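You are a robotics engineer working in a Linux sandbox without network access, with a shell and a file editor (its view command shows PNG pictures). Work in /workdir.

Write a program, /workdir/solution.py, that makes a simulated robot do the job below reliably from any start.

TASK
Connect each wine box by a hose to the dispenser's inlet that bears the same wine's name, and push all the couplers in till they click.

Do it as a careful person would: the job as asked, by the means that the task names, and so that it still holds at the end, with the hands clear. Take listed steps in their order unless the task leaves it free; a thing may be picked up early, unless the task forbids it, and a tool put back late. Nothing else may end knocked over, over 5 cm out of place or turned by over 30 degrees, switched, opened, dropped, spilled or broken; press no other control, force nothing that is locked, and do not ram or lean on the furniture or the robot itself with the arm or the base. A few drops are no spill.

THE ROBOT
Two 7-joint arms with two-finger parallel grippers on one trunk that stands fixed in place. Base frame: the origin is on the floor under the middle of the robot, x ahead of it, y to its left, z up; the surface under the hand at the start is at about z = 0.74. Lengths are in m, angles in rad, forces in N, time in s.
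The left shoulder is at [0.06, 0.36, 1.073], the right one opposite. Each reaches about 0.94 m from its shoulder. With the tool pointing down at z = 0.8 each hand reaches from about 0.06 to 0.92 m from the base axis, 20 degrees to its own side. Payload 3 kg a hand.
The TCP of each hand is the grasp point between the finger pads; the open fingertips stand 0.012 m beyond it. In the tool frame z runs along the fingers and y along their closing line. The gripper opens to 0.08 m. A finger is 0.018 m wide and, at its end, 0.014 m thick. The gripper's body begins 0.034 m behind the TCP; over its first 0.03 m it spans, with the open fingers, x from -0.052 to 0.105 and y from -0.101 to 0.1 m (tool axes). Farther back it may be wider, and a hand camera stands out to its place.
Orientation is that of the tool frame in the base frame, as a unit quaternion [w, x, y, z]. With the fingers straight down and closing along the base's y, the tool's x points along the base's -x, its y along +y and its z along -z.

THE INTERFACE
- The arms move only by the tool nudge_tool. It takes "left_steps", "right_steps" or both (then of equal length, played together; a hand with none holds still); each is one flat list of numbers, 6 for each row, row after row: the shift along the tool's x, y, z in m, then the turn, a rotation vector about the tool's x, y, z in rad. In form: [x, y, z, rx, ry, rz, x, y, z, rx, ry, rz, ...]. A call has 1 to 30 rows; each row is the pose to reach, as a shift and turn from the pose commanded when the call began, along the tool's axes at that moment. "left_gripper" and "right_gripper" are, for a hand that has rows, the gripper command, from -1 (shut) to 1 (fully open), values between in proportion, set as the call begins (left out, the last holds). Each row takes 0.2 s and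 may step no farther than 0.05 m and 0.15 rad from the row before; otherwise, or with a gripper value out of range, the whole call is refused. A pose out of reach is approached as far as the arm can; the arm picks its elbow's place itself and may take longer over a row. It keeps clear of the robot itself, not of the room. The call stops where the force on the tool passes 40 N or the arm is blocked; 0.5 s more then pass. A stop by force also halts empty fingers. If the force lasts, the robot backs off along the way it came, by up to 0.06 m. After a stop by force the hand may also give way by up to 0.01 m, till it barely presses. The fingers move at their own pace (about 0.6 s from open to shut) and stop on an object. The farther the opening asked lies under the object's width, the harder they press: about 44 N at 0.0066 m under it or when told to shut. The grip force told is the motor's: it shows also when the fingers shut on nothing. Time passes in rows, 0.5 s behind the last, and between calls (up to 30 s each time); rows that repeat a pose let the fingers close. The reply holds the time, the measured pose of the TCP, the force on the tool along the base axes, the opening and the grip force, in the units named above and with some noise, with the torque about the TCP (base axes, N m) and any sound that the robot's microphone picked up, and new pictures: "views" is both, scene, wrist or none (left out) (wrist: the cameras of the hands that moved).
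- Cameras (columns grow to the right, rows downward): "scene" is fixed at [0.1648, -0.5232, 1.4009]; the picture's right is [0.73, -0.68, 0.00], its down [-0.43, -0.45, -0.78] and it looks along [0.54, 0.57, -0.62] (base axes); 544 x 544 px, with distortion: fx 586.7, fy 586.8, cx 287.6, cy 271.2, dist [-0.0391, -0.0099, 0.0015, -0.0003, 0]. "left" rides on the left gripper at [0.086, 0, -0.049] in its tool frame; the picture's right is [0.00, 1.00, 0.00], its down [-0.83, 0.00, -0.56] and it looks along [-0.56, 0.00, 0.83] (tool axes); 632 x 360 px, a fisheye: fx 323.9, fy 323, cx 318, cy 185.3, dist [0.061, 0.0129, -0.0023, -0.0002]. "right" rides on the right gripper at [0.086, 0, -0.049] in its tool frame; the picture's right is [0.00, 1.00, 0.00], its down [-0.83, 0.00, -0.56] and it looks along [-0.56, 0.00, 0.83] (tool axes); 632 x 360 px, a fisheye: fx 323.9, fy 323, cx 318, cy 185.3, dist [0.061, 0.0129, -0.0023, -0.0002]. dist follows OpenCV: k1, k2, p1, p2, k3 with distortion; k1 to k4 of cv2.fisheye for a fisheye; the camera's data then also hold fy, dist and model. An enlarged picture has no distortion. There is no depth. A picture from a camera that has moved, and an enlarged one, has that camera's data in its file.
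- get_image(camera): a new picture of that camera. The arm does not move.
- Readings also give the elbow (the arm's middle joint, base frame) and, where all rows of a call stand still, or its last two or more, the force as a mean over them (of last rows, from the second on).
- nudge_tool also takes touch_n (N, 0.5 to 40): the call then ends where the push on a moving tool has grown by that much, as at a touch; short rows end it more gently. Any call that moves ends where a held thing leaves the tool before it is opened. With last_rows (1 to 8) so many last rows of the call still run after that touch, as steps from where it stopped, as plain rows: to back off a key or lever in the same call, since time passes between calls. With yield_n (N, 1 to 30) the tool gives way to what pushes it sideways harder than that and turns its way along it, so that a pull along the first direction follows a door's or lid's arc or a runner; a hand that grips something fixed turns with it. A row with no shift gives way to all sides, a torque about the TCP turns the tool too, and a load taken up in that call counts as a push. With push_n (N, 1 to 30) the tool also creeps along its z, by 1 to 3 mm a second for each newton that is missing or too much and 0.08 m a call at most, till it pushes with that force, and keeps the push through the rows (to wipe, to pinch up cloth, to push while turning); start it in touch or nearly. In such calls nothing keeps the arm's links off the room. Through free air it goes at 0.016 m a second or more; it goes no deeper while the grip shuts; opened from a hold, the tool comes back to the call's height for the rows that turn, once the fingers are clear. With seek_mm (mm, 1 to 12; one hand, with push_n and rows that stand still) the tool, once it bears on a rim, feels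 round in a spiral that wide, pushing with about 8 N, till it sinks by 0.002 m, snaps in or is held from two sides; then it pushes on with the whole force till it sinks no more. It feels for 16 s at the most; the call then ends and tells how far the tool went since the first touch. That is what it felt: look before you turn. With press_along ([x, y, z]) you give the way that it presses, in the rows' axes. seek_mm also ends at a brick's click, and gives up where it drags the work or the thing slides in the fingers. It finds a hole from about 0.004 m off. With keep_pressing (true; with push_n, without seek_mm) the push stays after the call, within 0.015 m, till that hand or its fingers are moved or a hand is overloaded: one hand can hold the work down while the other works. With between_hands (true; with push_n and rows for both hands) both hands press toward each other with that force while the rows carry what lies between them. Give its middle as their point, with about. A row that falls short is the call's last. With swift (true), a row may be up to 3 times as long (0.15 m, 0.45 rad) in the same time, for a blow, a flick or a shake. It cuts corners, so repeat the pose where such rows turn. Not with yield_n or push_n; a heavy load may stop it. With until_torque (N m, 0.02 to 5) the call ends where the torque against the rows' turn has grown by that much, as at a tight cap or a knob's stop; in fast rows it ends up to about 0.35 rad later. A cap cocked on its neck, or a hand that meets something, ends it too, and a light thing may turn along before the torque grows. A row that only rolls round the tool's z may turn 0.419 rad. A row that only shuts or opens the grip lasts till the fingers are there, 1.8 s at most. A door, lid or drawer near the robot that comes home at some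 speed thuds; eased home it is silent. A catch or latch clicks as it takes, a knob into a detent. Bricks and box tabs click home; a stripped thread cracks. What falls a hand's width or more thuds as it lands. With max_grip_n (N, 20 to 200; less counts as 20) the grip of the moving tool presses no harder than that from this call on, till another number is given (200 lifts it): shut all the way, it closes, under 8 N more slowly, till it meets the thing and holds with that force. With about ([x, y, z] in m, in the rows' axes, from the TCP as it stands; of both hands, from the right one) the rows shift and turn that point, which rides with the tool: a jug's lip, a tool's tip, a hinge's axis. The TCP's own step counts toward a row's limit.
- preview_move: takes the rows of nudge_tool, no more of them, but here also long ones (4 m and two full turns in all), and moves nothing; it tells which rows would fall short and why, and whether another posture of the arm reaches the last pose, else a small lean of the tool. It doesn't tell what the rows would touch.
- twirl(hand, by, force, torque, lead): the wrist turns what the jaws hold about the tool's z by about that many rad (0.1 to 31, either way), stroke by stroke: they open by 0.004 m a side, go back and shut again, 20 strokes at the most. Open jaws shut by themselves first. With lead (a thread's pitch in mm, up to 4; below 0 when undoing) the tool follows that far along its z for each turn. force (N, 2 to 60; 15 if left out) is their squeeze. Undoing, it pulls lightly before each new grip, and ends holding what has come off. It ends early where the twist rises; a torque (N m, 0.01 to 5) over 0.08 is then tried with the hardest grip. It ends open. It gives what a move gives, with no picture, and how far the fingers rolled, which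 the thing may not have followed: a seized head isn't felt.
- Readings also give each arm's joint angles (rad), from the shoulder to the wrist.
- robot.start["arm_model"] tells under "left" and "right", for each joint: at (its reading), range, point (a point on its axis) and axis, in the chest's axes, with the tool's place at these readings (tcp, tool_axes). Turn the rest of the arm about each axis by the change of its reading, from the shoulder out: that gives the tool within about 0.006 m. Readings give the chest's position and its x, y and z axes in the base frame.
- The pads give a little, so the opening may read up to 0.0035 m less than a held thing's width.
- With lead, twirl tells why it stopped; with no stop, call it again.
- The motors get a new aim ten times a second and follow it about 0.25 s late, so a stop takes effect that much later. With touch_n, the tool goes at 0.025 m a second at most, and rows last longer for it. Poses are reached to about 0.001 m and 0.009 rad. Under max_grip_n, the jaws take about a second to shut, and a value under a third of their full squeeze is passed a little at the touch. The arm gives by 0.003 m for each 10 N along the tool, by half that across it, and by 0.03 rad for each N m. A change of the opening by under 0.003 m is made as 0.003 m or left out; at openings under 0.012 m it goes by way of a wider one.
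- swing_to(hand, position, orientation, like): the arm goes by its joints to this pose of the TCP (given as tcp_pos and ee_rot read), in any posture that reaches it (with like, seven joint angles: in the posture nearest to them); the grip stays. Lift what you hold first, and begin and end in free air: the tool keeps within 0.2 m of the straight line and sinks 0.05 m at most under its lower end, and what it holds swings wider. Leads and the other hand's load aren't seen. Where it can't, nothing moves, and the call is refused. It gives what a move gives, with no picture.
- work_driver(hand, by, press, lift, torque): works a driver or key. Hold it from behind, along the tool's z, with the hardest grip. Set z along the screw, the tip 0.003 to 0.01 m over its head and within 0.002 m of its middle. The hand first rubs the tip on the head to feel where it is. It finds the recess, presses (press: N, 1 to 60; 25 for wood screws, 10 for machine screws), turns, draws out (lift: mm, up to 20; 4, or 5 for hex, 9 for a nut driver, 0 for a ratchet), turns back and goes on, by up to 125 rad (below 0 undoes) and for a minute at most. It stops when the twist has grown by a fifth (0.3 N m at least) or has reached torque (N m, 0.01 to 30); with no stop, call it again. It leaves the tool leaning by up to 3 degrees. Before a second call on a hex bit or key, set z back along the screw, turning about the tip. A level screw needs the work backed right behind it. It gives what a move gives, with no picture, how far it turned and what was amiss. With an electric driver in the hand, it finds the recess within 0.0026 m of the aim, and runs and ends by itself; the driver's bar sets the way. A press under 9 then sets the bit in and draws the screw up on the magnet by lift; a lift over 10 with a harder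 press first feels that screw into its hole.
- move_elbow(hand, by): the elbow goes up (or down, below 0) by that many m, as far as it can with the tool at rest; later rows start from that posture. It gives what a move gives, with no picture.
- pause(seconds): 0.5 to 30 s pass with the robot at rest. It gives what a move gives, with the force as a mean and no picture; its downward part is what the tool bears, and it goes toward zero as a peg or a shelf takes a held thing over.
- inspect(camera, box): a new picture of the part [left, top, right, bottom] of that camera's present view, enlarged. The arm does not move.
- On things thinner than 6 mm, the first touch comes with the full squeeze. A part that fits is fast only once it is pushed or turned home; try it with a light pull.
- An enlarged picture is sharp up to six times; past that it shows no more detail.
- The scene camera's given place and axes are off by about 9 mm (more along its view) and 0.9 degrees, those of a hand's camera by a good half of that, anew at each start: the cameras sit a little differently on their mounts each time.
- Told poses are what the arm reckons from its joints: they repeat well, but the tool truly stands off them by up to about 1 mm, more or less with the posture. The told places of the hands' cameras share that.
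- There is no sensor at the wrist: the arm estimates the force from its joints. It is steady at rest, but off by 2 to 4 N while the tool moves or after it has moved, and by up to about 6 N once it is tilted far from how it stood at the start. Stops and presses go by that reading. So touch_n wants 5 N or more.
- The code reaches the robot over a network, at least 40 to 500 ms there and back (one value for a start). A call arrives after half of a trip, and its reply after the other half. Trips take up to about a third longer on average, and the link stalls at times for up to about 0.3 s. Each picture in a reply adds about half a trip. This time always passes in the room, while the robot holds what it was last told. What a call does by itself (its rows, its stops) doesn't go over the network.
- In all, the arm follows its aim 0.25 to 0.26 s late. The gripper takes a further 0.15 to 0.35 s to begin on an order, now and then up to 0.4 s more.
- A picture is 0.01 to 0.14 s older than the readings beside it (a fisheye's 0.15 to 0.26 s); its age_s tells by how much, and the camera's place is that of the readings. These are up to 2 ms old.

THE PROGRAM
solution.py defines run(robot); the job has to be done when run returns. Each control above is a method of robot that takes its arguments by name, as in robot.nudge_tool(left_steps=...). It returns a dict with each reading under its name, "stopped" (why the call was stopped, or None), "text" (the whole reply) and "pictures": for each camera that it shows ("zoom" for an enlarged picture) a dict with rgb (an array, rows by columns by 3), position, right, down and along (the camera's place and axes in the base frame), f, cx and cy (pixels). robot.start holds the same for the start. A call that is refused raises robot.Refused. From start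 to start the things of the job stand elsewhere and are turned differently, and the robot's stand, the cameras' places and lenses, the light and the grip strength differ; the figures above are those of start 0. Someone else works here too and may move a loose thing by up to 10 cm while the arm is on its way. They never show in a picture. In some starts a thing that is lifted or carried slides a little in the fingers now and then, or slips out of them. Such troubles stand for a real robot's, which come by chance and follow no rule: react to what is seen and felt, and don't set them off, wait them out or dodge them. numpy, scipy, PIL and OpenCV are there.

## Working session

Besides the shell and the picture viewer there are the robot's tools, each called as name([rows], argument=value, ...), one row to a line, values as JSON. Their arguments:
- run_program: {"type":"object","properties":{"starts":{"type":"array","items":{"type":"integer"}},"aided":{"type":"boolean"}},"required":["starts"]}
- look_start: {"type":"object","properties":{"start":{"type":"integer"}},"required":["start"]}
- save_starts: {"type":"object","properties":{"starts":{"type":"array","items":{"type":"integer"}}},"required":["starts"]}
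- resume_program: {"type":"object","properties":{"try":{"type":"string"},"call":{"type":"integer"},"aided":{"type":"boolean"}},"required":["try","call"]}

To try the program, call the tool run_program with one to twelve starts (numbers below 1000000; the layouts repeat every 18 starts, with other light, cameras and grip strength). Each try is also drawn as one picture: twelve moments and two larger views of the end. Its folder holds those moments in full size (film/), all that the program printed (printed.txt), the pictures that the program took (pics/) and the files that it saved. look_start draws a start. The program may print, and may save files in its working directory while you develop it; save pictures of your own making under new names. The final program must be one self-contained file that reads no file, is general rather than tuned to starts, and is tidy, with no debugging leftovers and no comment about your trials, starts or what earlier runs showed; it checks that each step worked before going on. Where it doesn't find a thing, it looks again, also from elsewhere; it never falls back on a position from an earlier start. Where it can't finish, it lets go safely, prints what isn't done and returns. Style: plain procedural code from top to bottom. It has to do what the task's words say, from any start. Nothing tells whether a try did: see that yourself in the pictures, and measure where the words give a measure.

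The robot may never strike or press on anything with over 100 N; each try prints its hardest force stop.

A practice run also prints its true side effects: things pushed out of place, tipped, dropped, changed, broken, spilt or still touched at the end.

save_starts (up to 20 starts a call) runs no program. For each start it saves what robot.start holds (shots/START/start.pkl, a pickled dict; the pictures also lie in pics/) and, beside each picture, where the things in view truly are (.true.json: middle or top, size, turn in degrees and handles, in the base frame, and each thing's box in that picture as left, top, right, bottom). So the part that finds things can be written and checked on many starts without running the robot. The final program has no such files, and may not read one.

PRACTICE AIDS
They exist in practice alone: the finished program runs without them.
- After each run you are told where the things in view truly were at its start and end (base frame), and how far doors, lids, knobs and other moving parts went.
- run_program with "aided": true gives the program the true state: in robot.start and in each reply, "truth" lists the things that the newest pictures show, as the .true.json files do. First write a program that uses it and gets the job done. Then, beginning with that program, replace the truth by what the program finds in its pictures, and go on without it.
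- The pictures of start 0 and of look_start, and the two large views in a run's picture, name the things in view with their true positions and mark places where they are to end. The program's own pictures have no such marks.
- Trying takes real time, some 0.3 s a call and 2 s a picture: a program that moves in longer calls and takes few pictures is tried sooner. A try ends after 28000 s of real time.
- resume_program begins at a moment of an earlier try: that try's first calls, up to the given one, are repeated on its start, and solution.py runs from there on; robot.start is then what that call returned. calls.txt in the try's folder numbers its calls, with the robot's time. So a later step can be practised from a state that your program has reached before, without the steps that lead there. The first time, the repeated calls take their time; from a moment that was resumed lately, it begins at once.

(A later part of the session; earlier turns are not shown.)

```bash
cd /workdir && cat src/g_boxes.py src/h_hoses.py src/z_main.py
```

```text
# ---------------------------------------------------------------- the table and the boxes

def overview(hand):
    return mirrored(hand, 0.59, 0.22, TABLE + 0.26, 0, 40)


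def look_from(world, x, y, height, yaw, lean):
    """One picture from each hand, the left one in this stance and the right one in its mirror image."""
    hover(world, {hand: mirrored(hand, x, y, TABLE + height, yaw, lean) for hand in SIDE}, still=3)
    return [look(world, hand) for hand in SIDE]


def first_look(world):
    """Calibrate the cameras and find all sockets, looking from more places while some are missing."""
    views = [make_view(world["robot"].start["pictures"][hand], hand, np.zeros(6)) for hand in SIDE]
    for place in ((0.58, 0.16, 0.22, 180, -10), (0.6, 0.28, 0.165, 180, -25), (0.6, 0.3, 0.22, 120, 10)):
        views += look_from(world, *place)
    for x, y in ((0.58, 0.26), (0.58, 0.15), (0.55, 0.36)):
        views += look_over(world) + look_from(world, x, y, 0.2, 0, 55)
        calibrate(world, views)
        world["sockets"] = locate_sockets(views[-4:])
        if sorted(socket["box"] for socket in world["sockets"]) == [False] * WINES + [True] * WINES:
            return views[-4:-2]
    return None


def look_over(world):
    hover(world, {hand: overview(hand) for hand in SIDE})
    for hand in SIDE:
        reset_posture(world, hand)
    move(world, {hand: overview(hand) for hand in SIDE}, still=3)
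    return [look(world, hand) for hand in SIDE]


def update_sockets(world, views):
    """Follow the boxes that have moved, and note sockets that are open again."""
    for box in (True, False):
        known = [socket for socket in world["sockets"] if socket["box"] == box]
        seen = [socket for socket in locate_sockets(views) if socket["box"] == box]
        gaps = np.reshape([apart(k["place"], s["place"]) + 0.02 * k["filled"] for k in known for s in seen], (len(known), -1))
        for i, j in zip(*linear_sum_assignment(gaps)):
            if gaps[i, j] < (0.13 if box and not known[i]["filled"] else 0.03):
                known[i].update(place=seen[j]["place"], yaw=seen[j]["yaw"], filled=False)


def lying_couplers(world, views):
    """The couplers that lie on the table, each from the view that sees it most nearly from above."""
    taken = [s["place"] - 0.015 * heading(s["yaw"]) for s in world["sockets"] if s["filled"]]
    taken += [tool(world, hand)[0] - GRIP_RISE * UP for hand in SIDE if holds(world, hand)]
    sights = [(view, pose) for view in views for pose in find_couplers(view)]
    couplers = []
    for view, pose in sorted(sights, key=lambda sight: apart(sight[0]["place"], sight[1])):
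        middle = np.r_[pose[:2], TABLE + BODY_RADIUS]
        on_a_face = clearance(middle[None], standing_blocks([{**s, "filled": False} for s in world["sockets"]])) < 0.003
        off_table = any(apart(at_height(view, middle, place[2]), place) < 0.018 for place in taken)
        if not on_a_face and not off_table and all(apart(pose, other) > 0.015 for other in couplers):
            couplers.append(pose)
    return couplers


def way_to_rail(world, box):
    """How far a box can slide along its length; the rail runs behind the dispenser."""
    rail = np.median([s["place"][0] for s in world["sockets"] if not s["box"]]) + BOX_DEPTH
    ahead, aside, _ = heading(box["yaw"])
    return (rail - box["place"][0] - BOX_WIDTH / 2 * abs(aside)) / ahead - BOX_DEPTH


def turned(box, yaw):
    """The box after it has been turned toward square about its hindmost corner."""
    def corner(angle):
        return BOX_DEPTH * heading(angle) - np.sign(box["yaw"]) * BOX_WIDTH / 2 * heading(angle + 90)

    return {**box, "place": box["place"] + corner(box["yaw"]) - corner(yaw), "yaw": yaw}


def yaw_for_plugging(world, hand, box):
    """The box's yaw, or the nearest one at which its neighbours leave the hand room to plug it."""
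    others = [s for s in world["sockets"] if s is not box]
    for yaw in np.linspace(box["yaw"], box["yaw"] / 3, 11):
        trial = turned(box, yaw)
        if plug_room(others + [trial], hand, trial)[1] > (0.005 if yaw == box["yaw"] else 0.011):
            break
    return yaw


def ease_box(world, box):
    """Ease a box back with two fingers as far as there is room, or turn it at the rail; tell whether it was due."""
    hand = "left" if box["place"][1] > 0 else "right"
    along, yaw = heading(box["yaw"]), np.clip(box["yaw"], -10, 10)
    touch = box["place"] + 0.012 * UP - (0.013 + 0.034 * abs(np.tan(np.radians(box["yaw"] - yaw)))) * along
    depths = np.arange(-0.02, max(way_to_rail(world, box), 0) + 0.001, 0.001)
    path = np.column_stack([touch + np.outer(depths, along), np.outer(np.ones_like(depths), [yaw, LEAN, 0])])
    others = standing_blocks([s for s in world["sockets"] if s is not box])
    depth = max(depths[np.cumprod(clearance(hand_hull(path), others) > 0.005) > 0], default=-1)
    settled = all(way_to_rail(world, s) < 0.006 for s in world["sockets"] if s["box"] and not s["filled"])
    aim = yaw_for_plugging(world, hand, box) if settled and depth > -0.002 else box["yaw"]
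    if depth < 0.005 and aim == box["yaw"]:
        return False
    say("ease", hand, box["place"], box["yaw"], "depth", depth, "aim", aim)  #D
    hover(world, {hand: at_level(path[0], HIGH)}, **{hand + "_gripper": 0.0})
    if move(world, {hand: at_level(path[0], TABLE + BOX_HEIGHT)}) and move(world, {hand: path[0]}, step=0.02, touch_n=12):
        move(world, {hand: np.r_[touch + (depth + 0.002) * along, yaw, LEAN, 0]}, step=0.003, touch_n=22)
        box["place"] = box["place"] + np.clip((tool(world, hand)[0] - touch) @ along, 0, max(depth, 0)) * along
        if aim != box["yaw"]:
            swing_box(world, hand, box, aim)
    shift(world, hand, -0.02 * along)
    return True


def swing_box(world, hand, box, yaw):
    """Press a box against the rail and draw its front sideways till it stands at this yaw."""
    goal, along = turned(box, yaw), heading((box["yaw"] + yaw) / 2)
    aside = goal["place"] - box["place"]
    shares = np.r_[np.zeros(4), np.linspace(0, 1, 20), np.ones(4)]
    _, axes = tool(world, hand)
    rows = np.outer(shares, np.r_[(aside - (aside @ along) * along) @ axes, 0, 0, 0])
    nudge(world, {hand: rows}, push_n=17, press_along=(along @ axes).tolist())
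    box.update(goal)


def settle_boxes(world, views):
    """Get the boxes that are still to be plugged against the rail; return pictures of the table as it then is."""
    for _ in range(4):
        update_sockets(world, views)
        boxes = [s for s in world["sockets"] if s["box"] and not s["filled"]]
        pushes = 0
        while pushes < 8 and any(ease_box(world, box) for box in sorted(boxes, key=lambda s: s["place"][0])):
            pushes += 1
        if not pushes:
            return views
        views = look_over(world)
    update_sockets(world, views)
    return views


# ---------------------------------------------------------------- handling the hoses

def feel_grip(world, hand):
    """How the coupler sits in the fingers, as its pin's tip and way in the tool's axes; None if it can't be plugged so."""
    if not holds(world, hand) or not 0.014 < finger_gap(world, hand) < 0.02:
        say("grip gap", finger_gap(world, hand))  #D
        return None
    picture = world["robot"].inspect(camera=hand, box=[228, 180, 408, 360])["pictures"]["zoom"]
    view = make_view(picture, hand, world["mount"][hand])
    tip, way, match = fit_held(view, *tool(world, hand))
    finger_ends = np.array([[0.009, 0, 0.012], [-0.009, 0, 0.012]])
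    free_length = ((tip - finger_ends) @ way).min()
    askew = np.degrees(np.arccos(min(way @ NOMINAL_GRIP[1], 1)))
    say("grip", hand, "tip", 1000 * hand_axes(0, LEAN, 0) @ tip, "way", np.degrees(hand_axes(0, LEAN, 0) @ way)[1:], "match", match, "free", 1000 * free_length, "gap", 1000 * finger_gap(world, hand))  #D
    keep("grip", view, tool(world, hand), tip, way)  #D
    return (tip, way) if match > 0.35 and free_length > PIN_LENGTH + 0.001 and askew < 14 else None


def look_down_on(world, hand, near, within):
    """Find the coupler at this pose from right above it; give it, those round it and the picture, or None."""
    for _ in range(3):
        plan = plan_grasp(world, hand, near, [near])
        yaw = plan["stance"][3] if plan else 0
        above = np.r_[np.r_[near[:2], HIGH] - 0.042 * heading(yaw), yaw, LEAN, 0]
        hover(world, {hand: above}, still=3, **{hand + "_gripper": 1.0})
        view = look(world, hand)
        couplers = lying_couplers(world, [view])
        pose = min(couplers, key=lambda c: apart(c, near) + abs(wrap(c[2] - near[2])) / 3000, default=None)
        say("look down", hand, near, "found", pose)  #D
        if pose is None or apart(pose, near) > within:
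            return None
        if apart(pose, near) < 0.02:
            break
        near = pose
    return pose, couplers, view


def grasp(world, hand, plan):
    """Shut the fingers on a coupler and lift it a little; tell whether they hold something."""
    goal = plan["stance"]
    say("grasp", hand, goal, "gap", plan["gap"], "cost", plan["cost"])  #D
    move(world, {hand: at_level(goal, HIGH)}, **{hand + "_gripper": plan["gap"] / 0.04 - 1})
    if move(world, {hand: at_level(goal, goal[2] + 0.025)}, step=0.025):
        move(world, {hand: goal}, step=0.005, still=1, touch_n=8)
    say("landed", 1000 * (tool(world, hand)[0] - goal[:3]))  #D
    if np.linalg.norm(tool(world, hand)[0] - goal[:3]) > 0.008:
        return False
    set_fingers(world, hand, 0)
    shift(world, hand, 0.03 * UP, step=0.015, still=3)
    return holds(world, hand)


def tow(world, goals):
    """Carry couplers to these stances, low over the table and clear of the boxes; tell whether they got there."""
    for hand in goals:
        bend_wrist(world, hand)
    starts = {hand: at_level(stance(world, hand), LOW) for hand in goals}
    paths = [np.linspace(starts[hand], at_level(goals[hand], LOW), 20) for hand in goals]
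    legs = [starts, {hand: at_level(goal, LOW) for hand, goal in goals.items()}, goals]
    if clearance(hand_hull(np.vstack(paths), np.full(20 * len(paths), 0.02)), standing_blocks(world["sockets"])).min() < 0.004:
        legs[1:1] = [{hand: np.r_[min(pose[0], 0.63), pose[1:]] for hand, pose in leg.items()} for leg in legs[:2]]
    return all(move(world, leg, step=0.025, turn=6) for leg in legs)


def lay_down(world, hand, pose, lean):
    """Lay the held coupler on the table at this pose, and let go."""
    place = on_table(pose, np.array([-GRIP_BACK]), np.zeros(1))[0] + (GRIP_RISE + 0.001) * UP
    say("lay down", hand, pose)  #D
    if tow(world, {hand: np.r_[place + 0.025 * UP, pose[2], lean, 0]}):
        move(world, {hand: np.r_[place, pose[2], lean, 0]}, step=0.005, touch_n=6)
    set_fingers(world, hand, 0.032)
    place, _ = tool(world, hand)
    rise(world, hand, HIGH)
    return np.r_[place[:2], pose[2]]


def take(world, hand, near, within):
    """Pick up the coupler at this pose so that it can be plugged, laying it out anew where need be."""
    for _ in range(4):
        found = look_down_on(world, hand, near, within)
        plan = found and plan_grasp(world, hand, *found)
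        if not plan:
            return False
        near, within = found[0], 0.06
        world["spot"][hand] = free_spot(world, hand, found[2], near)
        if grasp(world, hand, plan):
            world["grip"][hand] = feel_grip(world, hand)
            if world["grip"][hand]:
                return True
            near = lay_down(world, hand, world["spot"][hand], plan["stance"][4])
        else:
            set_fingers(world, hand, 0.032)
    return False


def draw_out(world, hand):
    """Draw the held hose along till its other end follows and lies where the other hand can take it."""
    other = OTHER[hand]
    hover(world, {other: overview(other)}, still=3)
    before, moved = lying_couplers(world, [look(world, other)]), []
    for _ in range(14):
        goal = stance(world, hand)
        inward = 0.03 * np.clip((goal[0] - 0.56) / 0.1, 0, 0.7)
        goal += [-inward, SIDE[hand] * np.sqrt(0.03 ** 2 - inward ** 2), 0, 0, 0, 0]
        if not move(world, {hand: at_level(goal, TABLE + 0.06)}, step=0.015, still=3) or not holds(world, hand):
            return None
        couplers = lying_couplers(world, [look(world, other)])
        moved, earlier = [c for c in couplers if all(apart(c, b) > 0.01 for b in before)], moved
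        ends = [c for c in moved if any(apart(c, e) < 0.045 for e in earlier) and 0.7 < apart(c, goal) / HOSE_LENGTH < 1.15]
        say("drawn to", goal[:2], "moved", moved, "length", [apart(c, goal) for c in moved])  #D
        before = couplers
        plan = len(ends) == 1 and plan_grasp(world, other, ends[0], couplers)
        if plan:
            world["spare"] = [c for c in couplers if c is not ends[0]]
            return ends[0]
    return None


def take_both_ends(world, views):
    """Take one hose by its two couplers, the hindmost hose first; tell whether both hands hold."""
    couplers = lying_couplers(world, views)
    offers = []
    for hand, view in zip(SIDE, views):
        for pose in couplers:
            plan = SIDE[hand] * pose[1] > -0.05 and plan_grasp(world, hand, pose, couplers, view)
            if plan:
                failures = sum(apart(pose, tried) < 0.03 for tried in world["tried"])
                offers.append((plan["cost"] - 30 * pose[0] + 4 * abs(pose[1]) + 3 * failures, hand, pose))
    say("offers", [(round(o[0], 1), (100 * o[2][:2]).round().astype(int).tolist()) for o in sorted(offers, key=lambda o: o[0])])  #D
    if not offers:
        return False
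    _, hand, pose = min(offers, key=lambda offer: offer[0])
    world["tried"].append(pose)
    if not take(world, hand, pose, 0.12):
        return False
    end = draw_out(world, hand)
    return end is not None and take(world, OTHER[hand], end, 0.025)


def take_again(world, hand, place):
    """Pick up the end that came loose near this place: the coupler there that is not one of the spare hoses'."""
    for offset in ((0, 0), (-0.06, 0.12), (-0.06, -0.12)):
        hover(world, {hand: np.r_[np.clip(place[0] + offset[0], 0.55, 0.66), place[1] + offset[1], HIGH + 0.05, 0, LEAN, 0]},
              still=3, **{hand + "_gripper": 1.0})
        couplers = lying_couplers(world, [look(world, hand)])
        loose = [c for c in couplers if apart(c, place) < 0.25 and not any(apart(c, s) < 0.02 and abs(wrap(c[2] - s[2])) < 30 for s in world["spare"])]
        say("again", hand, place, loose)  #D
        if loose:
            return take(world, hand, min(loose, key=lambda c: apart(c, place)), 0.04)
    return False


def sight_socket(world, hand, socket):
    """Measure a socket from just in front of it, with the camera that also sees the pin; tell whether it was there."""
    view = look(world, hand)
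    rings = [ring for ring in find_rings(view) if apart(ring, socket["place"]) < 0.015]
    if not rings:
        keep("noring", view)  #D
        return False
    zoom = look_closer(world, view, rings[0], 70)
    keep("ring", view, zoom, {k: v for k, v in socket.items() if k != "views"}, tool(world, hand))  #D
    place, yaw, sharpness = fit_mouth(zoom, rings[0], socket["yaw"])
    say("socket", place, yaw, "by", 1000 * (place - socket["place"]), yaw - socket["yaw"], "sharp", sharpness)  #D
    if sharpness < 0.3 or abs(place[2] - SOCKET_Z) > 0.004:
        return False
    socket.update(place=place, yaw=yaw)
    return True


def push_home(world, hand, socket, roll):
    """Slide the lined-up pin into its socket and push till it clicks; tell whether it did."""
    def short():
        place, axes = tool(world, hand)
        return (socket["place"] - place - axes @ world["grip"][hand][0]) @ heading(socket["yaw"])

    def push(**options):
        along = heading(socket["yaw"]) @ tool(world, hand)[1]
        nudge(world, {hand: np.zeros((12, 6))}, press_along=along.tolist(), **options)
        say("push", options, "short", 1000 * short(), stance(world, hand)[3:], world["now"][hand + "_ft_force"], world["heard"])  #D

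    world["heard"] = ""
    if not move(world, {hand: line_up(hand, socket, world["grip"][hand], 0.004, roll)}, step=0.012, still=2):
        return False
    move(world, {hand: line_up(hand, socket, world["grip"][hand], -0.007, roll)}, step=0.001, touch_n=6)
    say("slid", 1000 * short(), world["now"][hand + "_ft_force"])  #D
    if short() > -0.003:
        return False
    for _ in range(3):
        push(push_n=28, yield_n=3)
        if "snap" in world["heard"] or not holds(world, hand):
            break
    return "snap" in world["heard"]


def plug(world, hand, socket):
    """Line the held coupler up with a socket by sight, push it home and let go; tell whether it clicked."""
    for _ in range(3):
        roll, room = plug_room(world["sockets"], hand, socket, world["grip"][hand])
        say("plug", hand, socket["place"], "roll", roll, "room", room)  #D
        before = line_up(hand, socket, world["grip"][hand], 0.042, roll)
        if room < 0.001 or not move(world, {hand: before}, step=0.02, still=3):
            return False
        grip = feel_grip(world, hand)
        if not grip or not sight_socket(world, hand, socket):
            return False
        world["grip"][hand] = grip
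        if push_home(world, hand, socket, roll):
            socket["filled"] = True
            set_fingers(world, hand, 0.028)
            shift(world, hand, -0.04 * tool(world, hand)[1][:, 2], step=0.015)
            return True
        shift(world, hand, -0.03 * heading(socket["yaw"]), step=0.004)
        if not holds(world, hand):
            return False
    return False


def waiting_stance(hand, socket, other_socket):
    """Where a hand holds its coupler in front of its socket, out of the other hand's way."""
    place = socket["place"] - 0.11 * heading(socket["yaw"])
    place[1] += SIDE[hand] * max(0.32 - abs(place[1] - other_socket["place"][1]), 0)
    return np.r_[place[:2], LOW, socket["yaw"], LEAN, 0]


def put_aside(world, hand):
    """Lay down what the hand holds, near where it is; give that place."""
    place, _ = tool(world, hand)
    if not holds(world, hand):
        return place
    now = stance(world, hand)
    return lay_down(world, hand, np.array([min(now[0], 0.67), now[1], now[3]]), LEAN)


def connect(world, pair, views):
    """Join a box and its inlet by one hose, or finish that job where one end is in already."""
    sockets = dict(zip(SIDE, pair))
    todo = [hand for hand in SIDE if not sockets[hand]["filled"]]
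    if len(todo) == 2:
        if not take_both_ends(world, views):
            return
        todo.sort(key=lambda hand: sockets[hand]["box"])
        tow(world, {todo[0]: waiting_stance(todo[0], sockets[todo[0]], {"place": np.array([0, 9, 0])}),
                    todo[1]: waiting_stance(todo[1], sockets[todo[1]], sockets[todo[0]])})
    for hand in todo:
        socket = sockets[hand]
        for _ in range(3):
            if not holds(world, hand) and not take_again(world, hand, socket.get("lost", tool(world, hand)[0])):
                return
            if tow(world, {hand: waiting_stance(hand, socket, {"place": np.array([0, 9, 0])})}) and plug(world, hand, socket):
                break
            socket["lost"] = put_aside(world, hand)
        else:
            return
        hover(world, {hand: mirrored(hand, 0.58, 0.36 if SIDE[hand] * socket["place"][1] < 0.36 else 0.42, HIGH + 0.05, 0, LEAN)})


def run(robot):
    world = {"robot": robot, "now": robot.start, "heard": "", "mount": {hand: np.zeros(6) for hand in SIDE},
             "sockets": [], "grip": {}, "spot": {}, "spare": [], "tried": []}
    views = first_look(world)
    if views is None:
        print("Not done: I could not find all boxes and inlets, so no hose is connected.")
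        return
    pairs = sorted(pair_by_name(world["sockets"]), key=lambda pair: abs(pair[0]["place"][1] + pair[1]["place"][1]) - 0.4 * apart(pair[0]["place"], pair[1]["place"]))
    for _ in range(WINES + 4):
        views = settle_boxes(world, views)
        unfinished = [pair for pair in pairs if not all(socket["filled"] for socket in pair)]
        if not unfinished:
            print("Done: every box is connected to its inlet.")
            return
        say("=== pair", [s["place"][1] for s in unfinished[0]])  #D
        connect(world, max(unfinished, key=lambda pair: any(socket["filled"] for socket in pair)), views)
        for hand in SIDE:
            put_aside(world, hand)
        views = look_over(world)
    print("Not done:", sum(not socket["filled"] for socket in world["sockets"]), "sockets are still open.")
```

```bash
cd /workdir && cat src/b_camera.py src/d_couplers.py; cat dev/debug.py; cat build.sh log.sh
```

```text
# ---------------------------------------------------------------- cameras

def unit(v):
    return v / np.maximum(np.linalg.norm(v, axis=-1, keepdims=True), 1e-12)


def heading(yaw):
    """The level unit vector at this many degrees from the base's x."""
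    yaw = np.radians(yaw)
    return np.stack([np.cos(yaw), np.sin(yaw), 0 * yaw], -1)


def bearing(v):
    return np.degrees(np.arctan2(v[..., 1], v[..., 0]))


def wrap(angle, period=360):
    return (angle + period / 2) % period - period / 2


def make_view(picture, hand, mount):
    """A picture with its camera's place, corrected by how the camera truly sits on its mount."""
    view = dict(picture, hand=hand)
    view["told"] = np.array(picture["position"], float), np.array([picture[k] for k in ("right", "down", "along")])
    view["rgb"] = np.asarray(picture["rgb"], np.float32)
    return remount(view, mount)


def remount(view, mount):
    place, axes = view["told"]
    view["place"] = place + mount[:3] @ axes
    view["axes"] = Rotation.from_rotvec(mount[3:]).as_matrix().T @ axes
    return view


def project(view, points):
    """Pixels of base-frame points; points behind the camera land outside the picture."""
    x, y, z = np.moveaxis((points - view["place"]) @ view["axes"].T, -1, 0)
    if view.get("model") == "fisheye":
        radius = np.hypot(x, y) + 1e-9
        angle = np.minimum(np.arctan2(radius, z), 1.5)
        scale = angle * np.polyval([*view["dist"][::-1], 1], angle ** 2) / radius
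    else:
        scale = 1 / np.maximum(z, 1e-6)
    return np.stack([view["cx"] + view["f"] * x * scale, view["cy"] + view.get("fy", view["f"]) * y * scale], -1)


def at_height(view, point, height):
    """Where the line of sight to this point is at that height."""
    way = point - view["place"]
    return view["place"] + way * (height - view["place"][2]) / way[2]


def pick(image, pixels):
    """The image's values at these pixels, and which of them lie inside it."""
    inside = (pixels >= 0).all(-1) & (pixels <= [image.shape[1] - 1, image.shape[0] - 1]).all(-1)
    flat = np.clip(pixels.reshape(-1, 2), -1, 2000).astype(np.float32)
    grid = np.resize(flat, (len(flat) // 1024 + 1, 1024, 2))
    values = cv2.remap(image, grid, None, cv2.INTER_LINEAR, borderMode=cv2.BORDER_REPLICATE)
    return values.reshape(-1, *image.shape[2:])[:len(flat)].reshape(pixels.shape[:-1] + image.shape[2:]), inside


def sample(view, points, image=None):
    return pick(view["rgb"] if image is None else image, project(view, points))


def contrast(view, curves, image, step):
    """The colour change across each point of base-frame curves; nought outside the picture."""
    pixels = project(view, curves)
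    across = step * unit(np.gradient(pixels, axis=-2))[..., ::-1] * [1, -1]
    (near, near_in), (far, far_in) = pick(image, pixels + across), pick(image, pixels - across)
    return np.linalg.norm(near - far, axis=-1) * near_in * far_in


def descend(misfit, guess, steps, *fixed):
    """The least misfit near a guess, sought with first steps of these sizes."""
    options = {"initial_simplex": np.vstack([guess, guess + np.diag(steps)]), "xatol": 0.01}
    return minimize(misfit, guess, fixed, "Nelder-Mead", options=options).x


# ---------------------------------------------------------------- couplers

def tints(view):
    """How much paler, bluer and warmer than the table top each pixel is."""
    red, green, blue = np.moveaxis(np.log(view["rgb"] + 8), -1, 0)
    image = np.dstack([red, blue - green, red - green])
    x, y = np.meshgrid(np.arange(0.55, 0.75, 0.005), np.arange(-0.5, 0.5, 0.005))
    values, inside = sample(view, np.stack([x, y, np.full_like(x, TABLE)], -1), image)
    return image - np.median(values[inside] if inside.any() else image.reshape(-1, 3), 0)


def on_table(poses, ahead, left):
    """Points at a lying coupler's height, ahead and to the left of poses [x, y, yaw]."""
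    poses = np.asarray(poses, float)[..., None, :]
    points = ahead[:, None] * heading(poses[..., 2]) + left[:, None] * heading(poses[..., 2] + 90)
    return points + poses * [1, 1, 0] + (TABLE + BODY_RADIUS) * UP


def coupler_score(view, image, poses):
    """How much these poses look like a pale body on darker ground, how full it is, and how blue its collar."""
    def tint(ahead, left):
        grid = np.meshgrid(ahead, left)
        values, inside = sample(view, on_table(poses, grid[0].ravel() / 1000, grid[1].ravel() / 1000), image)
        return (values * inside.all(-1)[..., None, None]).reshape(-1, len(left), len(ahead), 3).mean(2)

    along = np.linspace(-13, 13, 7)
    lines, flanks = tint(along, [-7, -4, 4, 7])[..., 0], tint(along, [-11, 11])[..., 0]
    ends = tint([-13, 13], [-6, 0, 6])[..., 0].mean(1) - tint([-17.5, 17.5], [-6, 6])[..., 0].mean(1)
    collar = tint([-22, -19], [-2, 2])[..., 1].mean(1)
    return 2 * (lines.mean(1) - flanks.mean(1)) + ends + collar, lines.min(1) - flanks.min(1), collar


def find_couplers(view):
    """Poses [x, y, yaw] of the bodies of the couplers in one picture; the pin points along yaw."""
    image = tints(view)
    x, y = np.meshgrid(np.arange(0.46, 0.88, 0.002), np.arange(-0.62, 0.62, 0.002), indexing="ij")
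    values, inside = sample(view, np.stack([x, y, np.full_like(x, TABLE + BODY_RADIUS)], -1), image)
    blue = ndimage.gaussian_filter(values[..., 1] * inside, 1)
    steps = np.array(list(itertools.product(range(-2, 3), repeat=3)))
    fits = []
    for i, j in np.argwhere((blue > 0.15) & (blue == ndimage.maximum_filter(blue, 7))):
        yaws = np.arange(-180, 180, 6.0)
        poses = np.column_stack([[x[i, j], y[i, j]] + 0.02 * heading(yaws)[:, :2], yaws])
        for size in (2, 2, 1, 0.5, 0):
            score, fullness, collar = coupler_score(view, image, poses)
            best = score.argmax()
            poses = poses[best] + size * steps * [0.0007, 0.0007, 2]
        if score[best] > 1.5 and fullness[best] > 0.45 and collar[best] > 0.25:
            fits.append((score[best], poses[0]))
    found = []
    for _, pose in sorted(fits, key=lambda fit: -fit[0]):
        if all(apart(pose, other) > 0.015 for other in found):
            found.append(pose)
    return found


def apart(one, other):
    """The level distance between two places or poses."""
    return np.hypot(one[0] - other[0], one[1] - other[1])


def held_outline():
    """Edges of a held coupler as its hand's camera sees them: ahead of its front, to the left and up."""
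    def arc(ahead, radius, first, last):
        turn = np.radians(np.linspace(first, last, 16))
        return np.column_stack([np.linspace(*np.broadcast_to(ahead, 2), 16), radius * np.sin(turn), radius * np.cos(turn)])

    rim = [arc(0, BODY_RADIUS, *span) for span in ((-80, 0), (0, 80), (95, 150), (-150, -95))]
    flanks = [arc((-0.001, -0.008), BODY_RADIUS, turn, turn) for turn in (-84.7, 84.7)]
    pin = [arc(PIN_LENGTH, 0.0024, -60, 60)] + [arc((0.004, 0.01), PIN_RADIUS, turn, turn) for turn in (-88, 88)]
    groove = [arc(ahead, BODY_RADIUS, -50, 50) for ahead in (-0.012, -0.017)]
    return np.array(rim + flanks + pin + groove)


def fit_held(view, place, axes):
    """The held coupler's tip and direction in the tool's axes, and how well that fits the picture."""
    level = hand_axes(0, LEAN, 0).T
    outline = held_outline()

    def seat(offsets):
        turn = Rotation.from_euler("yz", offsets[..., 3:] * [-1, 1], degrees=True).as_matrix()
        middle = (offsets[..., :3] / 1000 + [GRIP_BACK, 0, -GRIP_RISE]) @ level.T
        return middle + BODY_LENGTH / 2 * (level @ turn)[..., 0], level @ turn

    def misfit(offsets, image, step, thin=1):
        front, frame = seat(offsets)
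        curves = front[..., None, None, :] + np.einsum("...ij,cnj->...cni", frame, outline[:, ::thin])
        change = contrast(view, place + curves @ axes.T, image, step)
        return -(change / (change + 15)).mean((-1, -2))

    soft, sharp = (cv2.GaussianBlur(view["rgb"], (0, 0), blur) for blur in (3, 1))
    grid = np.array(list(itertools.product(np.arange(-9, 9.1, 0.5), (-0.6, 0, 0.6), range(-6, 7, 2), range(-18, 19, 3), (-4, 0, 4))))
    offsets = grid[misfit(grid, soft, 3, 3).argmin()]
    for image, step in ((soft, 3), (sharp, 1)):
        offsets = descend(misfit, offsets, step * np.array([0.1, 0.1, 0.3, 0.5, 0.3]), image, step)
    front, frame = seat(offsets)
    return front + PIN_LENGTH * frame[:, 0], frame[:, 0], -misfit(offsets, sharp, 1)


import pickle
np.set_printoptions(precision=3, suppress=True, linewidth=200)
DEBUG = {"calls": 0, "n": 0, "clock": 0, "log": open("log.txt", "w")}
def fmt(a):
    if isinstance(a, (float, np.floating)): return "%.3f" % a if abs(a) < 1 else "%.1f" % a
    if isinstance(a, np.ndarray) and a.ndim == 1: return "[" + " ".join(fmt(float(v)) for v in a) + "]"
    if isinstance(a, list): return "[" + " ".join(fmt(v) for v in a) + "]"
    if isinstance(a, tuple): return "(" + " ".join(fmt(v) for v in a) + ")"
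    return str(a)
def say(*a):
    print("%5.0f" % DEBUG["clock"], *[fmt(v) for v in a], file=DEBUG["log"], flush=True)
def keep(name, *things):
    DEBUG["n"] += 1
    things = [dict(t, rgb=t["rgb"].astype(np.uint8)) if isinstance(t, dict) and "rgb" in t else t for t in things]
    pickle.dump(things, open("%s%03d.pkl" % (name, DEBUG["n"]), "wb"))
def trace(world, rows, options, reply):
    DEBUG["clock"] = reply["clock"]
    heard = [l for l in reply["text"].splitlines() if l.startswith("heard")]
    short = [l for l in reply["text"].splitlines() if "short" in l]
    if reply["stopped"] or heard or short:
        say("   !", *rows, [stance(world, h) for h in rows], (reply["stopped"] or "")[:70], heard, [l[:110] for l in short])
#!/bin/bash
# build.sh dev [main file] | final
cd /workdir
if [ "$1" = final ]; then cat src/*.py | grep -v '#D$' > solution.py
else cat src/[a-y]_*.py dev/debug.py ${2:-src/z_main.py} > solution.py; fi
python3 -m py_compile solution.py && wc -l solution.py
#!/bin/bash
# log.sh run start [all]: the log without the routine lines
f=/workdir/runs/$1_start$2/log.txt
sed -E 's/stopped in row.*hand\): the force on the tool changed.*/touch/; s/np.float64//g' $f | { if [ -n "$3" ]; then cat; else grep -vE "touch$|heard: snap\] \[\]|look down|offers|swing|elbow|^ *[0-9]+ (plug|socket|landed|drawn|slid)"; fi; } | cut -c1-${W:-170}
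```

```bash
cd /workdir && cat src/c_sockets.py | head -170; cat dev/data.py dev/ed.py dev/t6.py dev/mont.py; ls runs | tail -30; ls v | tail; ls shots
```

```text
# ---------------------------------------------------------------- sockets, boxes and names

def on_face(centre, yaw, left, up):
    """Points on the upright face through centre that is met going along yaw."""
    return centre + np.multiply.outer(left, heading(yaw + 90)) + np.multiply.outer(up, UP)


def ring_score(view, grey, centres, yaw):
    """How much these points look like the middle of a pale ring with a dark hole on dark ground."""
    turn = np.linspace(0, 2 * np.pi, 10, endpoint=False)
    circle = on_face(np.zeros(3), yaw, np.cos(turn), np.sin(turn))
    hole, _ = sample(view, centres, grey)
    ring, _ = sample(view, centres[..., None, :] + 0.68 * RING_RADIUS * circle, grey)
    ground, inside = sample(view, centres[..., None, :] + 1.35 * RING_RADIUS * circle, grey)
    pale = ring.mean(-1) - ring.std(-1)
    dark = ground.mean(-1) + ground.std(-1)
    return inside.all(-1) * np.minimum(pale - dark, 2 * (pale - hole)) / (ring.mean(-1) + 15)


def fit_ring(view, centre, yaw):
    """The middle of the ring near centre, in the plane of its face; None where there is no ring."""
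    grey = view["rgb"].mean(-1)
    turn = np.linspace(0, 2 * np.pi, 48, endpoint=False)
    radii = np.linspace(0.6, 1.4, 41) * RING_RADIUS
    for _ in range(3):
        values, inside = sample(view, on_face(centre, yaw, np.outer(np.cos(turn), radii), np.outer(np.sin(turn), radii)), grey)
        if not inside.all():
            return None
        fall = np.maximum(-ndimage.gaussian_filter1d(values, 2, order=1, mode="nearest"), 1e-6) ** 4
        edge = fall @ radii / fall.sum(1)
        terms = np.column_stack([np.ones_like(turn), np.cos(turn), np.sin(turn), np.cos(2 * turn), np.sin(2 * turn)])
        weight = np.ones_like(turn)
        for _ in range(5):
            shape = np.linalg.lstsq(terms * weight[:, None], edge * weight, rcond=None)[0]
            miss = np.abs(terms @ shape - edge)
            weight = 1 / np.hypot(1, miss / 0.0003)
        centre = on_face(centre, yaw, shape[1], shape[2])
    if np.percentile(miss, 80) > 0.0006 or abs(shape[0] / RING_RADIUS - 1) > 0.25:
        return None
    return centre


def find_rings(view):
    """Open sockets in one picture, placed as if they were at the sockets' height."""
    x, y = np.meshgrid(np.arange(0.62, 0.92, 0.002), np.arange(-0.62, 0.62, 0.002), indexing="ij")
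    grid = np.stack([x, y, np.full_like(x, SOCKET_Z)], -1)
    grey = view["rgb"].mean(-1)
    level, inside = sample(view, grid, grey)
    likely = inside & (sample(view, grid + 0.68 * RING_RADIUS * heading(90), grey)[0] > level + 5)
    likely &= sample(view, grid - 0.68 * RING_RADIUS * heading(90), grey)[0] > level + 5
    if not likely.any():
        return []
    yaws = (-28, 0, 28)
    scores = np.zeros((len(yaws),) + x.shape)
    for k, yaw in enumerate(yaws):
        scores[k][likely] = ring_score(view, grey, grid[likely], yaw)
    best = scores.max(0)
    fits = [fit_ring(view, grid[i, j], yaws[scores[:, i, j].argmax()])
            for i, j in np.argwhere((best > 0.2) & (best == ndimage.maximum_filter(best, 15)))]
    return [at_height(view, fit, SOCKET_Z) for fit in fits if fit is not None]


def gather(places, within, least):
    """Indices of the groups of places that lie together."""
    near = (np.abs(places[:, None] - places)[..., :2] < within).all(-1)
    groups = []
    while near.any() and near.sum(1).max() >= least:
        groups.append(np.flatnonzero(near[near.sum(1).argmax()]))
        near[groups[-1]] = near[:, groups[-1]] = False
    return groups


def calibrate(world, views):
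    """Work out how the cameras sit on their mounts, from rings that many pictures share."""
    spread = np.tile([0.004, 0.004, 0.008, 0.008, 0.008, 0.008], 2)
    for within in ((0.04, 0.025), (0.008, 0.008)):
        sights = [(view, ring) for view in views for ring in find_rings(view)]
        places = np.reshape([ring for _, ring in sights], (-1, 3))
        groups = gather(places, within, 3)
        if not groups:
            return
        seen = [(sights[i][0], project(*sights[i]), k) for k, group in enumerate(groups) for i in group]

        def misses(guess):
            for hand, mount in zip(SIDE, guess[:12].reshape(2, 6)):
                world["mount"][hand] = mount
            for view in views:
                remount(view, world["mount"][view["hand"]])
            rings = np.column_stack([guess[13:].reshape(-1, 2), np.full(len(groups), guess[12])])
            errors = [(project(view, rings[k]) - pixel) / 0.3 for view, pixel, k in seen]
            return np.r_[np.ravel(errors), guess[:12] / spread, (guess[12] - SOCKET_Z) / 0.0005]

        first = np.concatenate([*world["mount"].values(), [SOCKET_Z], *[np.median(places[g, :2], 0) for g in groups]])
        misses(least_squares(misses, first, loss="soft_l1", x_scale=0.01, ftol=1e-5).x)


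def box_yaw(views, socket, yaws):
    """Which of these turns lays the outline of the box with this socket on its edges in the pictures."""
    foot, top = TABLE - SOCKET_Z, TABLE + BOX_HEIGHT - SOCKET_Z
    half = BOX_WIDTH / 2
    ends = [((0, -half, foot), (0, half, foot)), ((0, -half, top), (0, half, top))]
    for side in (-half, half):
        ends += [((0, side, foot), (0, side, top)), ((0, side, top), (BOX_DEPTH, side, top))]
    edges = np.array([np.linspace(a, b, 30)[1:-1] for a, b in ends])
    curves = socket + np.einsum("yij,enj->yeni", Rotation.from_euler("z", yaws[:, None], degrees=True).as_matrix(), edges)
    changes = np.array([contrast(view, curves, cv2.GaussianBlur(view["rgb"], (0, 0), 0.8), 1) for view in views])
    return yaws[(changes / (changes + 25)).sum((0, 2, 3)).argmax()]


def fit_mouth(view, place, yaw):
    """The place and yaw of the ring that fills an enlarged picture, and how sharply it stands out."""
    turn = np.linspace(0, 2 * np.pi, 80, endpoint=False)

    def misfit(offsets, image, step):
        middle = place + offsets[:3] @ view["axes"] / 1000
        rim = on_face(middle, yaw + offsets[3], RING_RADIUS * np.cos(turn), RING_RADIUS * np.sin(turn))
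        return -contrast(view, rim, image, step).mean()

    offsets = np.zeros(4)
    for step in (12, 4, 1.5):
        image = cv2.GaussianBlur(view["rgb"], (0, 0), step)
        offsets = descend(misfit, offsets, step * np.array([0.05, 0.05, 0.3, 0.3]), image, step)
    sharpness = misfit(offsets, image, step) / min(misfit(offsets, image, 12), -1)
    return place + offsets[:3] @ view["axes"] / 1000, yaw + offsets[3], sharpness


def locate_sockets(views):
    """The open sockets in these pictures; a box's socket has a bright face round it, an inlet a dark one."""
    sights = [(view, ring) for view in views for ring in find_rings(view)]
    places = np.reshape([ring for _, ring in sights], (-1, 3))
    sockets = []
    for group in gather(places, 0.008, 1):
        place, seen_in = np.median(places[group], 0), [sights[i][0] for i in group]
        row = on_face(place, 0, np.array([-0.007, 0.007, -0.03, -0.025, 0.025, 0.03]), np.zeros(6))
        colours = np.array([sample(view, row)[0] for view in seen_in])
        box = np.median(colours[:, 2:] / (colours[:, :2].mean(1, keepdims=True) + 1), (0, 1)).max() > 0.45
        yaw = box_yaw(views, place, np.arange(-50, 50, 0.5)) if box else 0.0
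        sockets.append({"place": place, "yaw": yaw, "box": box, "filled": False, "views": seen_in})
    return sockets


def name_likeness(box, inlet):
    """How well the letters over an inlet match those on a box."""
    def patch(view, socket, half, low, high, pixel):
        left, up = np.meshgrid(np.arange(half, -half, -pixel), np.arange(high, low, -pixel))
        return sample(view, on_face(socket["place"], socket["yaw"], left, up))[0]

    labels = [patch(view, inlet, 0.031, 0.021, 0.038, 0.0007) for view in inlet["views"]]
    fronts = [patch(view, box, 0.055, 0.02, 0.06, 0.0007 * scale) for view in box["views"] for scale in np.arange(0.9, 1.65, 0.05)]
    return max(cv2.matchTemplate(front, label, cv2.TM_CCOEFF_NORMED).max() for front in fronts for label in labels)


def pair_by_name(sockets):
    """Each box with its inlet, the left one of the two first."""
    boxes, inlets = [s for s in sockets if s["box"]], [s for s in sockets if not s["box"]]
    likeness = np.array([[name_likeness(box, inlet) for inlet in inlets] for box in boxes])
    pairs = [(boxes[i], inlets[j]) for i, j in zip(*linear_sum_assignment(likeness, maximize=True))]
    return [sorted(pair, key=lambda socket: -socket["place"][1]) for pair in pairs]
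import pickle, glob, numpy as np
np.set_printoptions(precision=4, suppress=True, linewidth=170)
for f in sorted(glob.glob('/workdir/src/[a-y]_*.py')): exec(open(f).read())
def survey(i):
    f = sorted(glob.glob(f'/workdir/runs/*_start{i}/survey.pkl'))[-1]
    out = pickle.load(open(f, 'rb'))
    views = [make_view(r['pictures'][h], h, np.zeros(6)) for r in out[:6] for h in SIDE]
    zooms = [make_view(r['pictures']['zoom'], r['hand'], np.zeros(6)) for r in out[6:]]
    truth = {}
    for r in out:
        for t in r.get('truth', []): truth[(t['name'], tuple(t['centre']))] = t
    return views, zooms, list(truth.values())

import json
def truths(i):
    """boxes by name and couplers of a layout, from everything saved"""
    T = []
    for f in glob.glob(f'/workdir/shots/{i}/pics/*.true.json'): T += json.load(open(f))['things']
    for f in glob.glob(f'/workdir/runs/0[01]*_start{i}/survey.pkl'):
        for r in pickle.load(open(f, 'rb')): T += r.get('truth', [])
    B = {t['name'].split()[0]: (np.array(t['centre']), t['yaw'] + 90) for t in T if 'box' in t['name']}
    C = []
    for t in T:
        if 'coupler' in t['name'] and not any(np.linalg.norm(np.array(t['centre']) - c[0]) < 0.004 for c in C): C.append((np.array(t['centre']), t['yaw']))
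    return B, C

def calibrated(i):
    import os
    f = f'/workdir/v/cal{i}.pkl'
    views = survey(i)[0]
    world = {"mount": {h: np.zeros(6) for h in SIDE}}
    if os.path.exists(f):
        world = pickle.load(open(f, 'rb'))
        for v in views: remount(v, world['mount'][v['hand']])
    else:
        calibrate(world, views); pickle.dump(world, open(f, 'wb'))
    return world, views
SET = [0, 1, 2, 3, 4, 5, 6, 11, 12, 13, 14, 17]
import re
def sub(f, old, new):
    p = '/workdir/src/' + f; s = open(p).read()
    assert s.count(old) == 1, (f, s.count(old), old[:60])
    open(p, 'w').write(s.replace(old, new))
def put(f, name, new):
    """replace a whole top-level function (new may be empty)"""
    p = '/workdir/src/' + f; s = open(p).read()
    m = re.search(r'^def %s\(.*?(?=^def |^# ---|\Z)' % name, s, re.S | re.M)
    assert m, name
    tail = s[m.end():]
    new = new.strip('\n')
    s = s[:m.start()] + (new + '\n\n\n' if new else '') + tail
    open(p, 'w').write(s.rstrip('\n') + '\n')
exec(open('/workdir/dev/data.py').read())
import sys
ids=[int(a) for a in sys.argv[1:]]
ims=[]
for i in ids:
    world,views=calibrated(i)
    x,y=np.meshgrid(np.arange(0.92,0.50,-0.001),np.arange(0.62,-0.62,-0.001),indexing='ij')
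    g=np.stack([x,y,np.full_like(x,0.747)],-1)
    a,ia=sample(views[4],g); b,ib=sample(views[5],g)
    a,ia=sample(views[-2],g); b,ib=sample(views[-1],g)
    im=np.where((y>0)[...,None],a*ia[...,None],b*ib[...,None])
    ims.append(im)
cv2.imwrite('v/m.png',np.clip(np.vstack(ims)*1.2,0,255)[...,::-1])
import sys, glob, os
from PIL import Image
# mont.py out cols scale files...
out, cols, scale = sys.argv[1], int(sys.argv[2]), float(sys.argv[3])
ims=[Image.open(f).convert('RGB') for f in sys.argv[4:]]
ims=[i.resize((int(i.width*scale),int(i.height*scale)),Image.LANCZOS) for i in ims]
rows=[ims[i:i+cols] for i in range(0,len(ims),cols)]
W=max(sum(i.width for i in r) for r in rows); H=sum(max(i.height for i in r) for r in rows)
M=Image.new('RGB',(W,H)); y=0
for r in rows:
    x=0
    for i in r: M.paste(i,(x,y)); x+=i.width
    y+=max(i.height for i in r)
M.save(out)
010_start14
010_start15
010_start16
010_start17
011_start14
011_start17
011_start3
011_start5
012_start3
013_start3
014_start3
015_start11
015_start12
015_start3
016_start3
017_start3
018_start0
018_start1
018_start11
018_start12
018_start13
018_start2
018_start4
018_start6
019_start14
020_start14
020_start3
021_start8
022_start14
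022_start3
cal17.pkl
cal2.pkl
cal3.pkl
cal4.pkl
cal5.pkl
cal6.pkl
m.png
scene0.png
scene1.png
w.png
0
1
10
11
12
13
14
15
16
17
2
3
4
5
6
7
8
9
```

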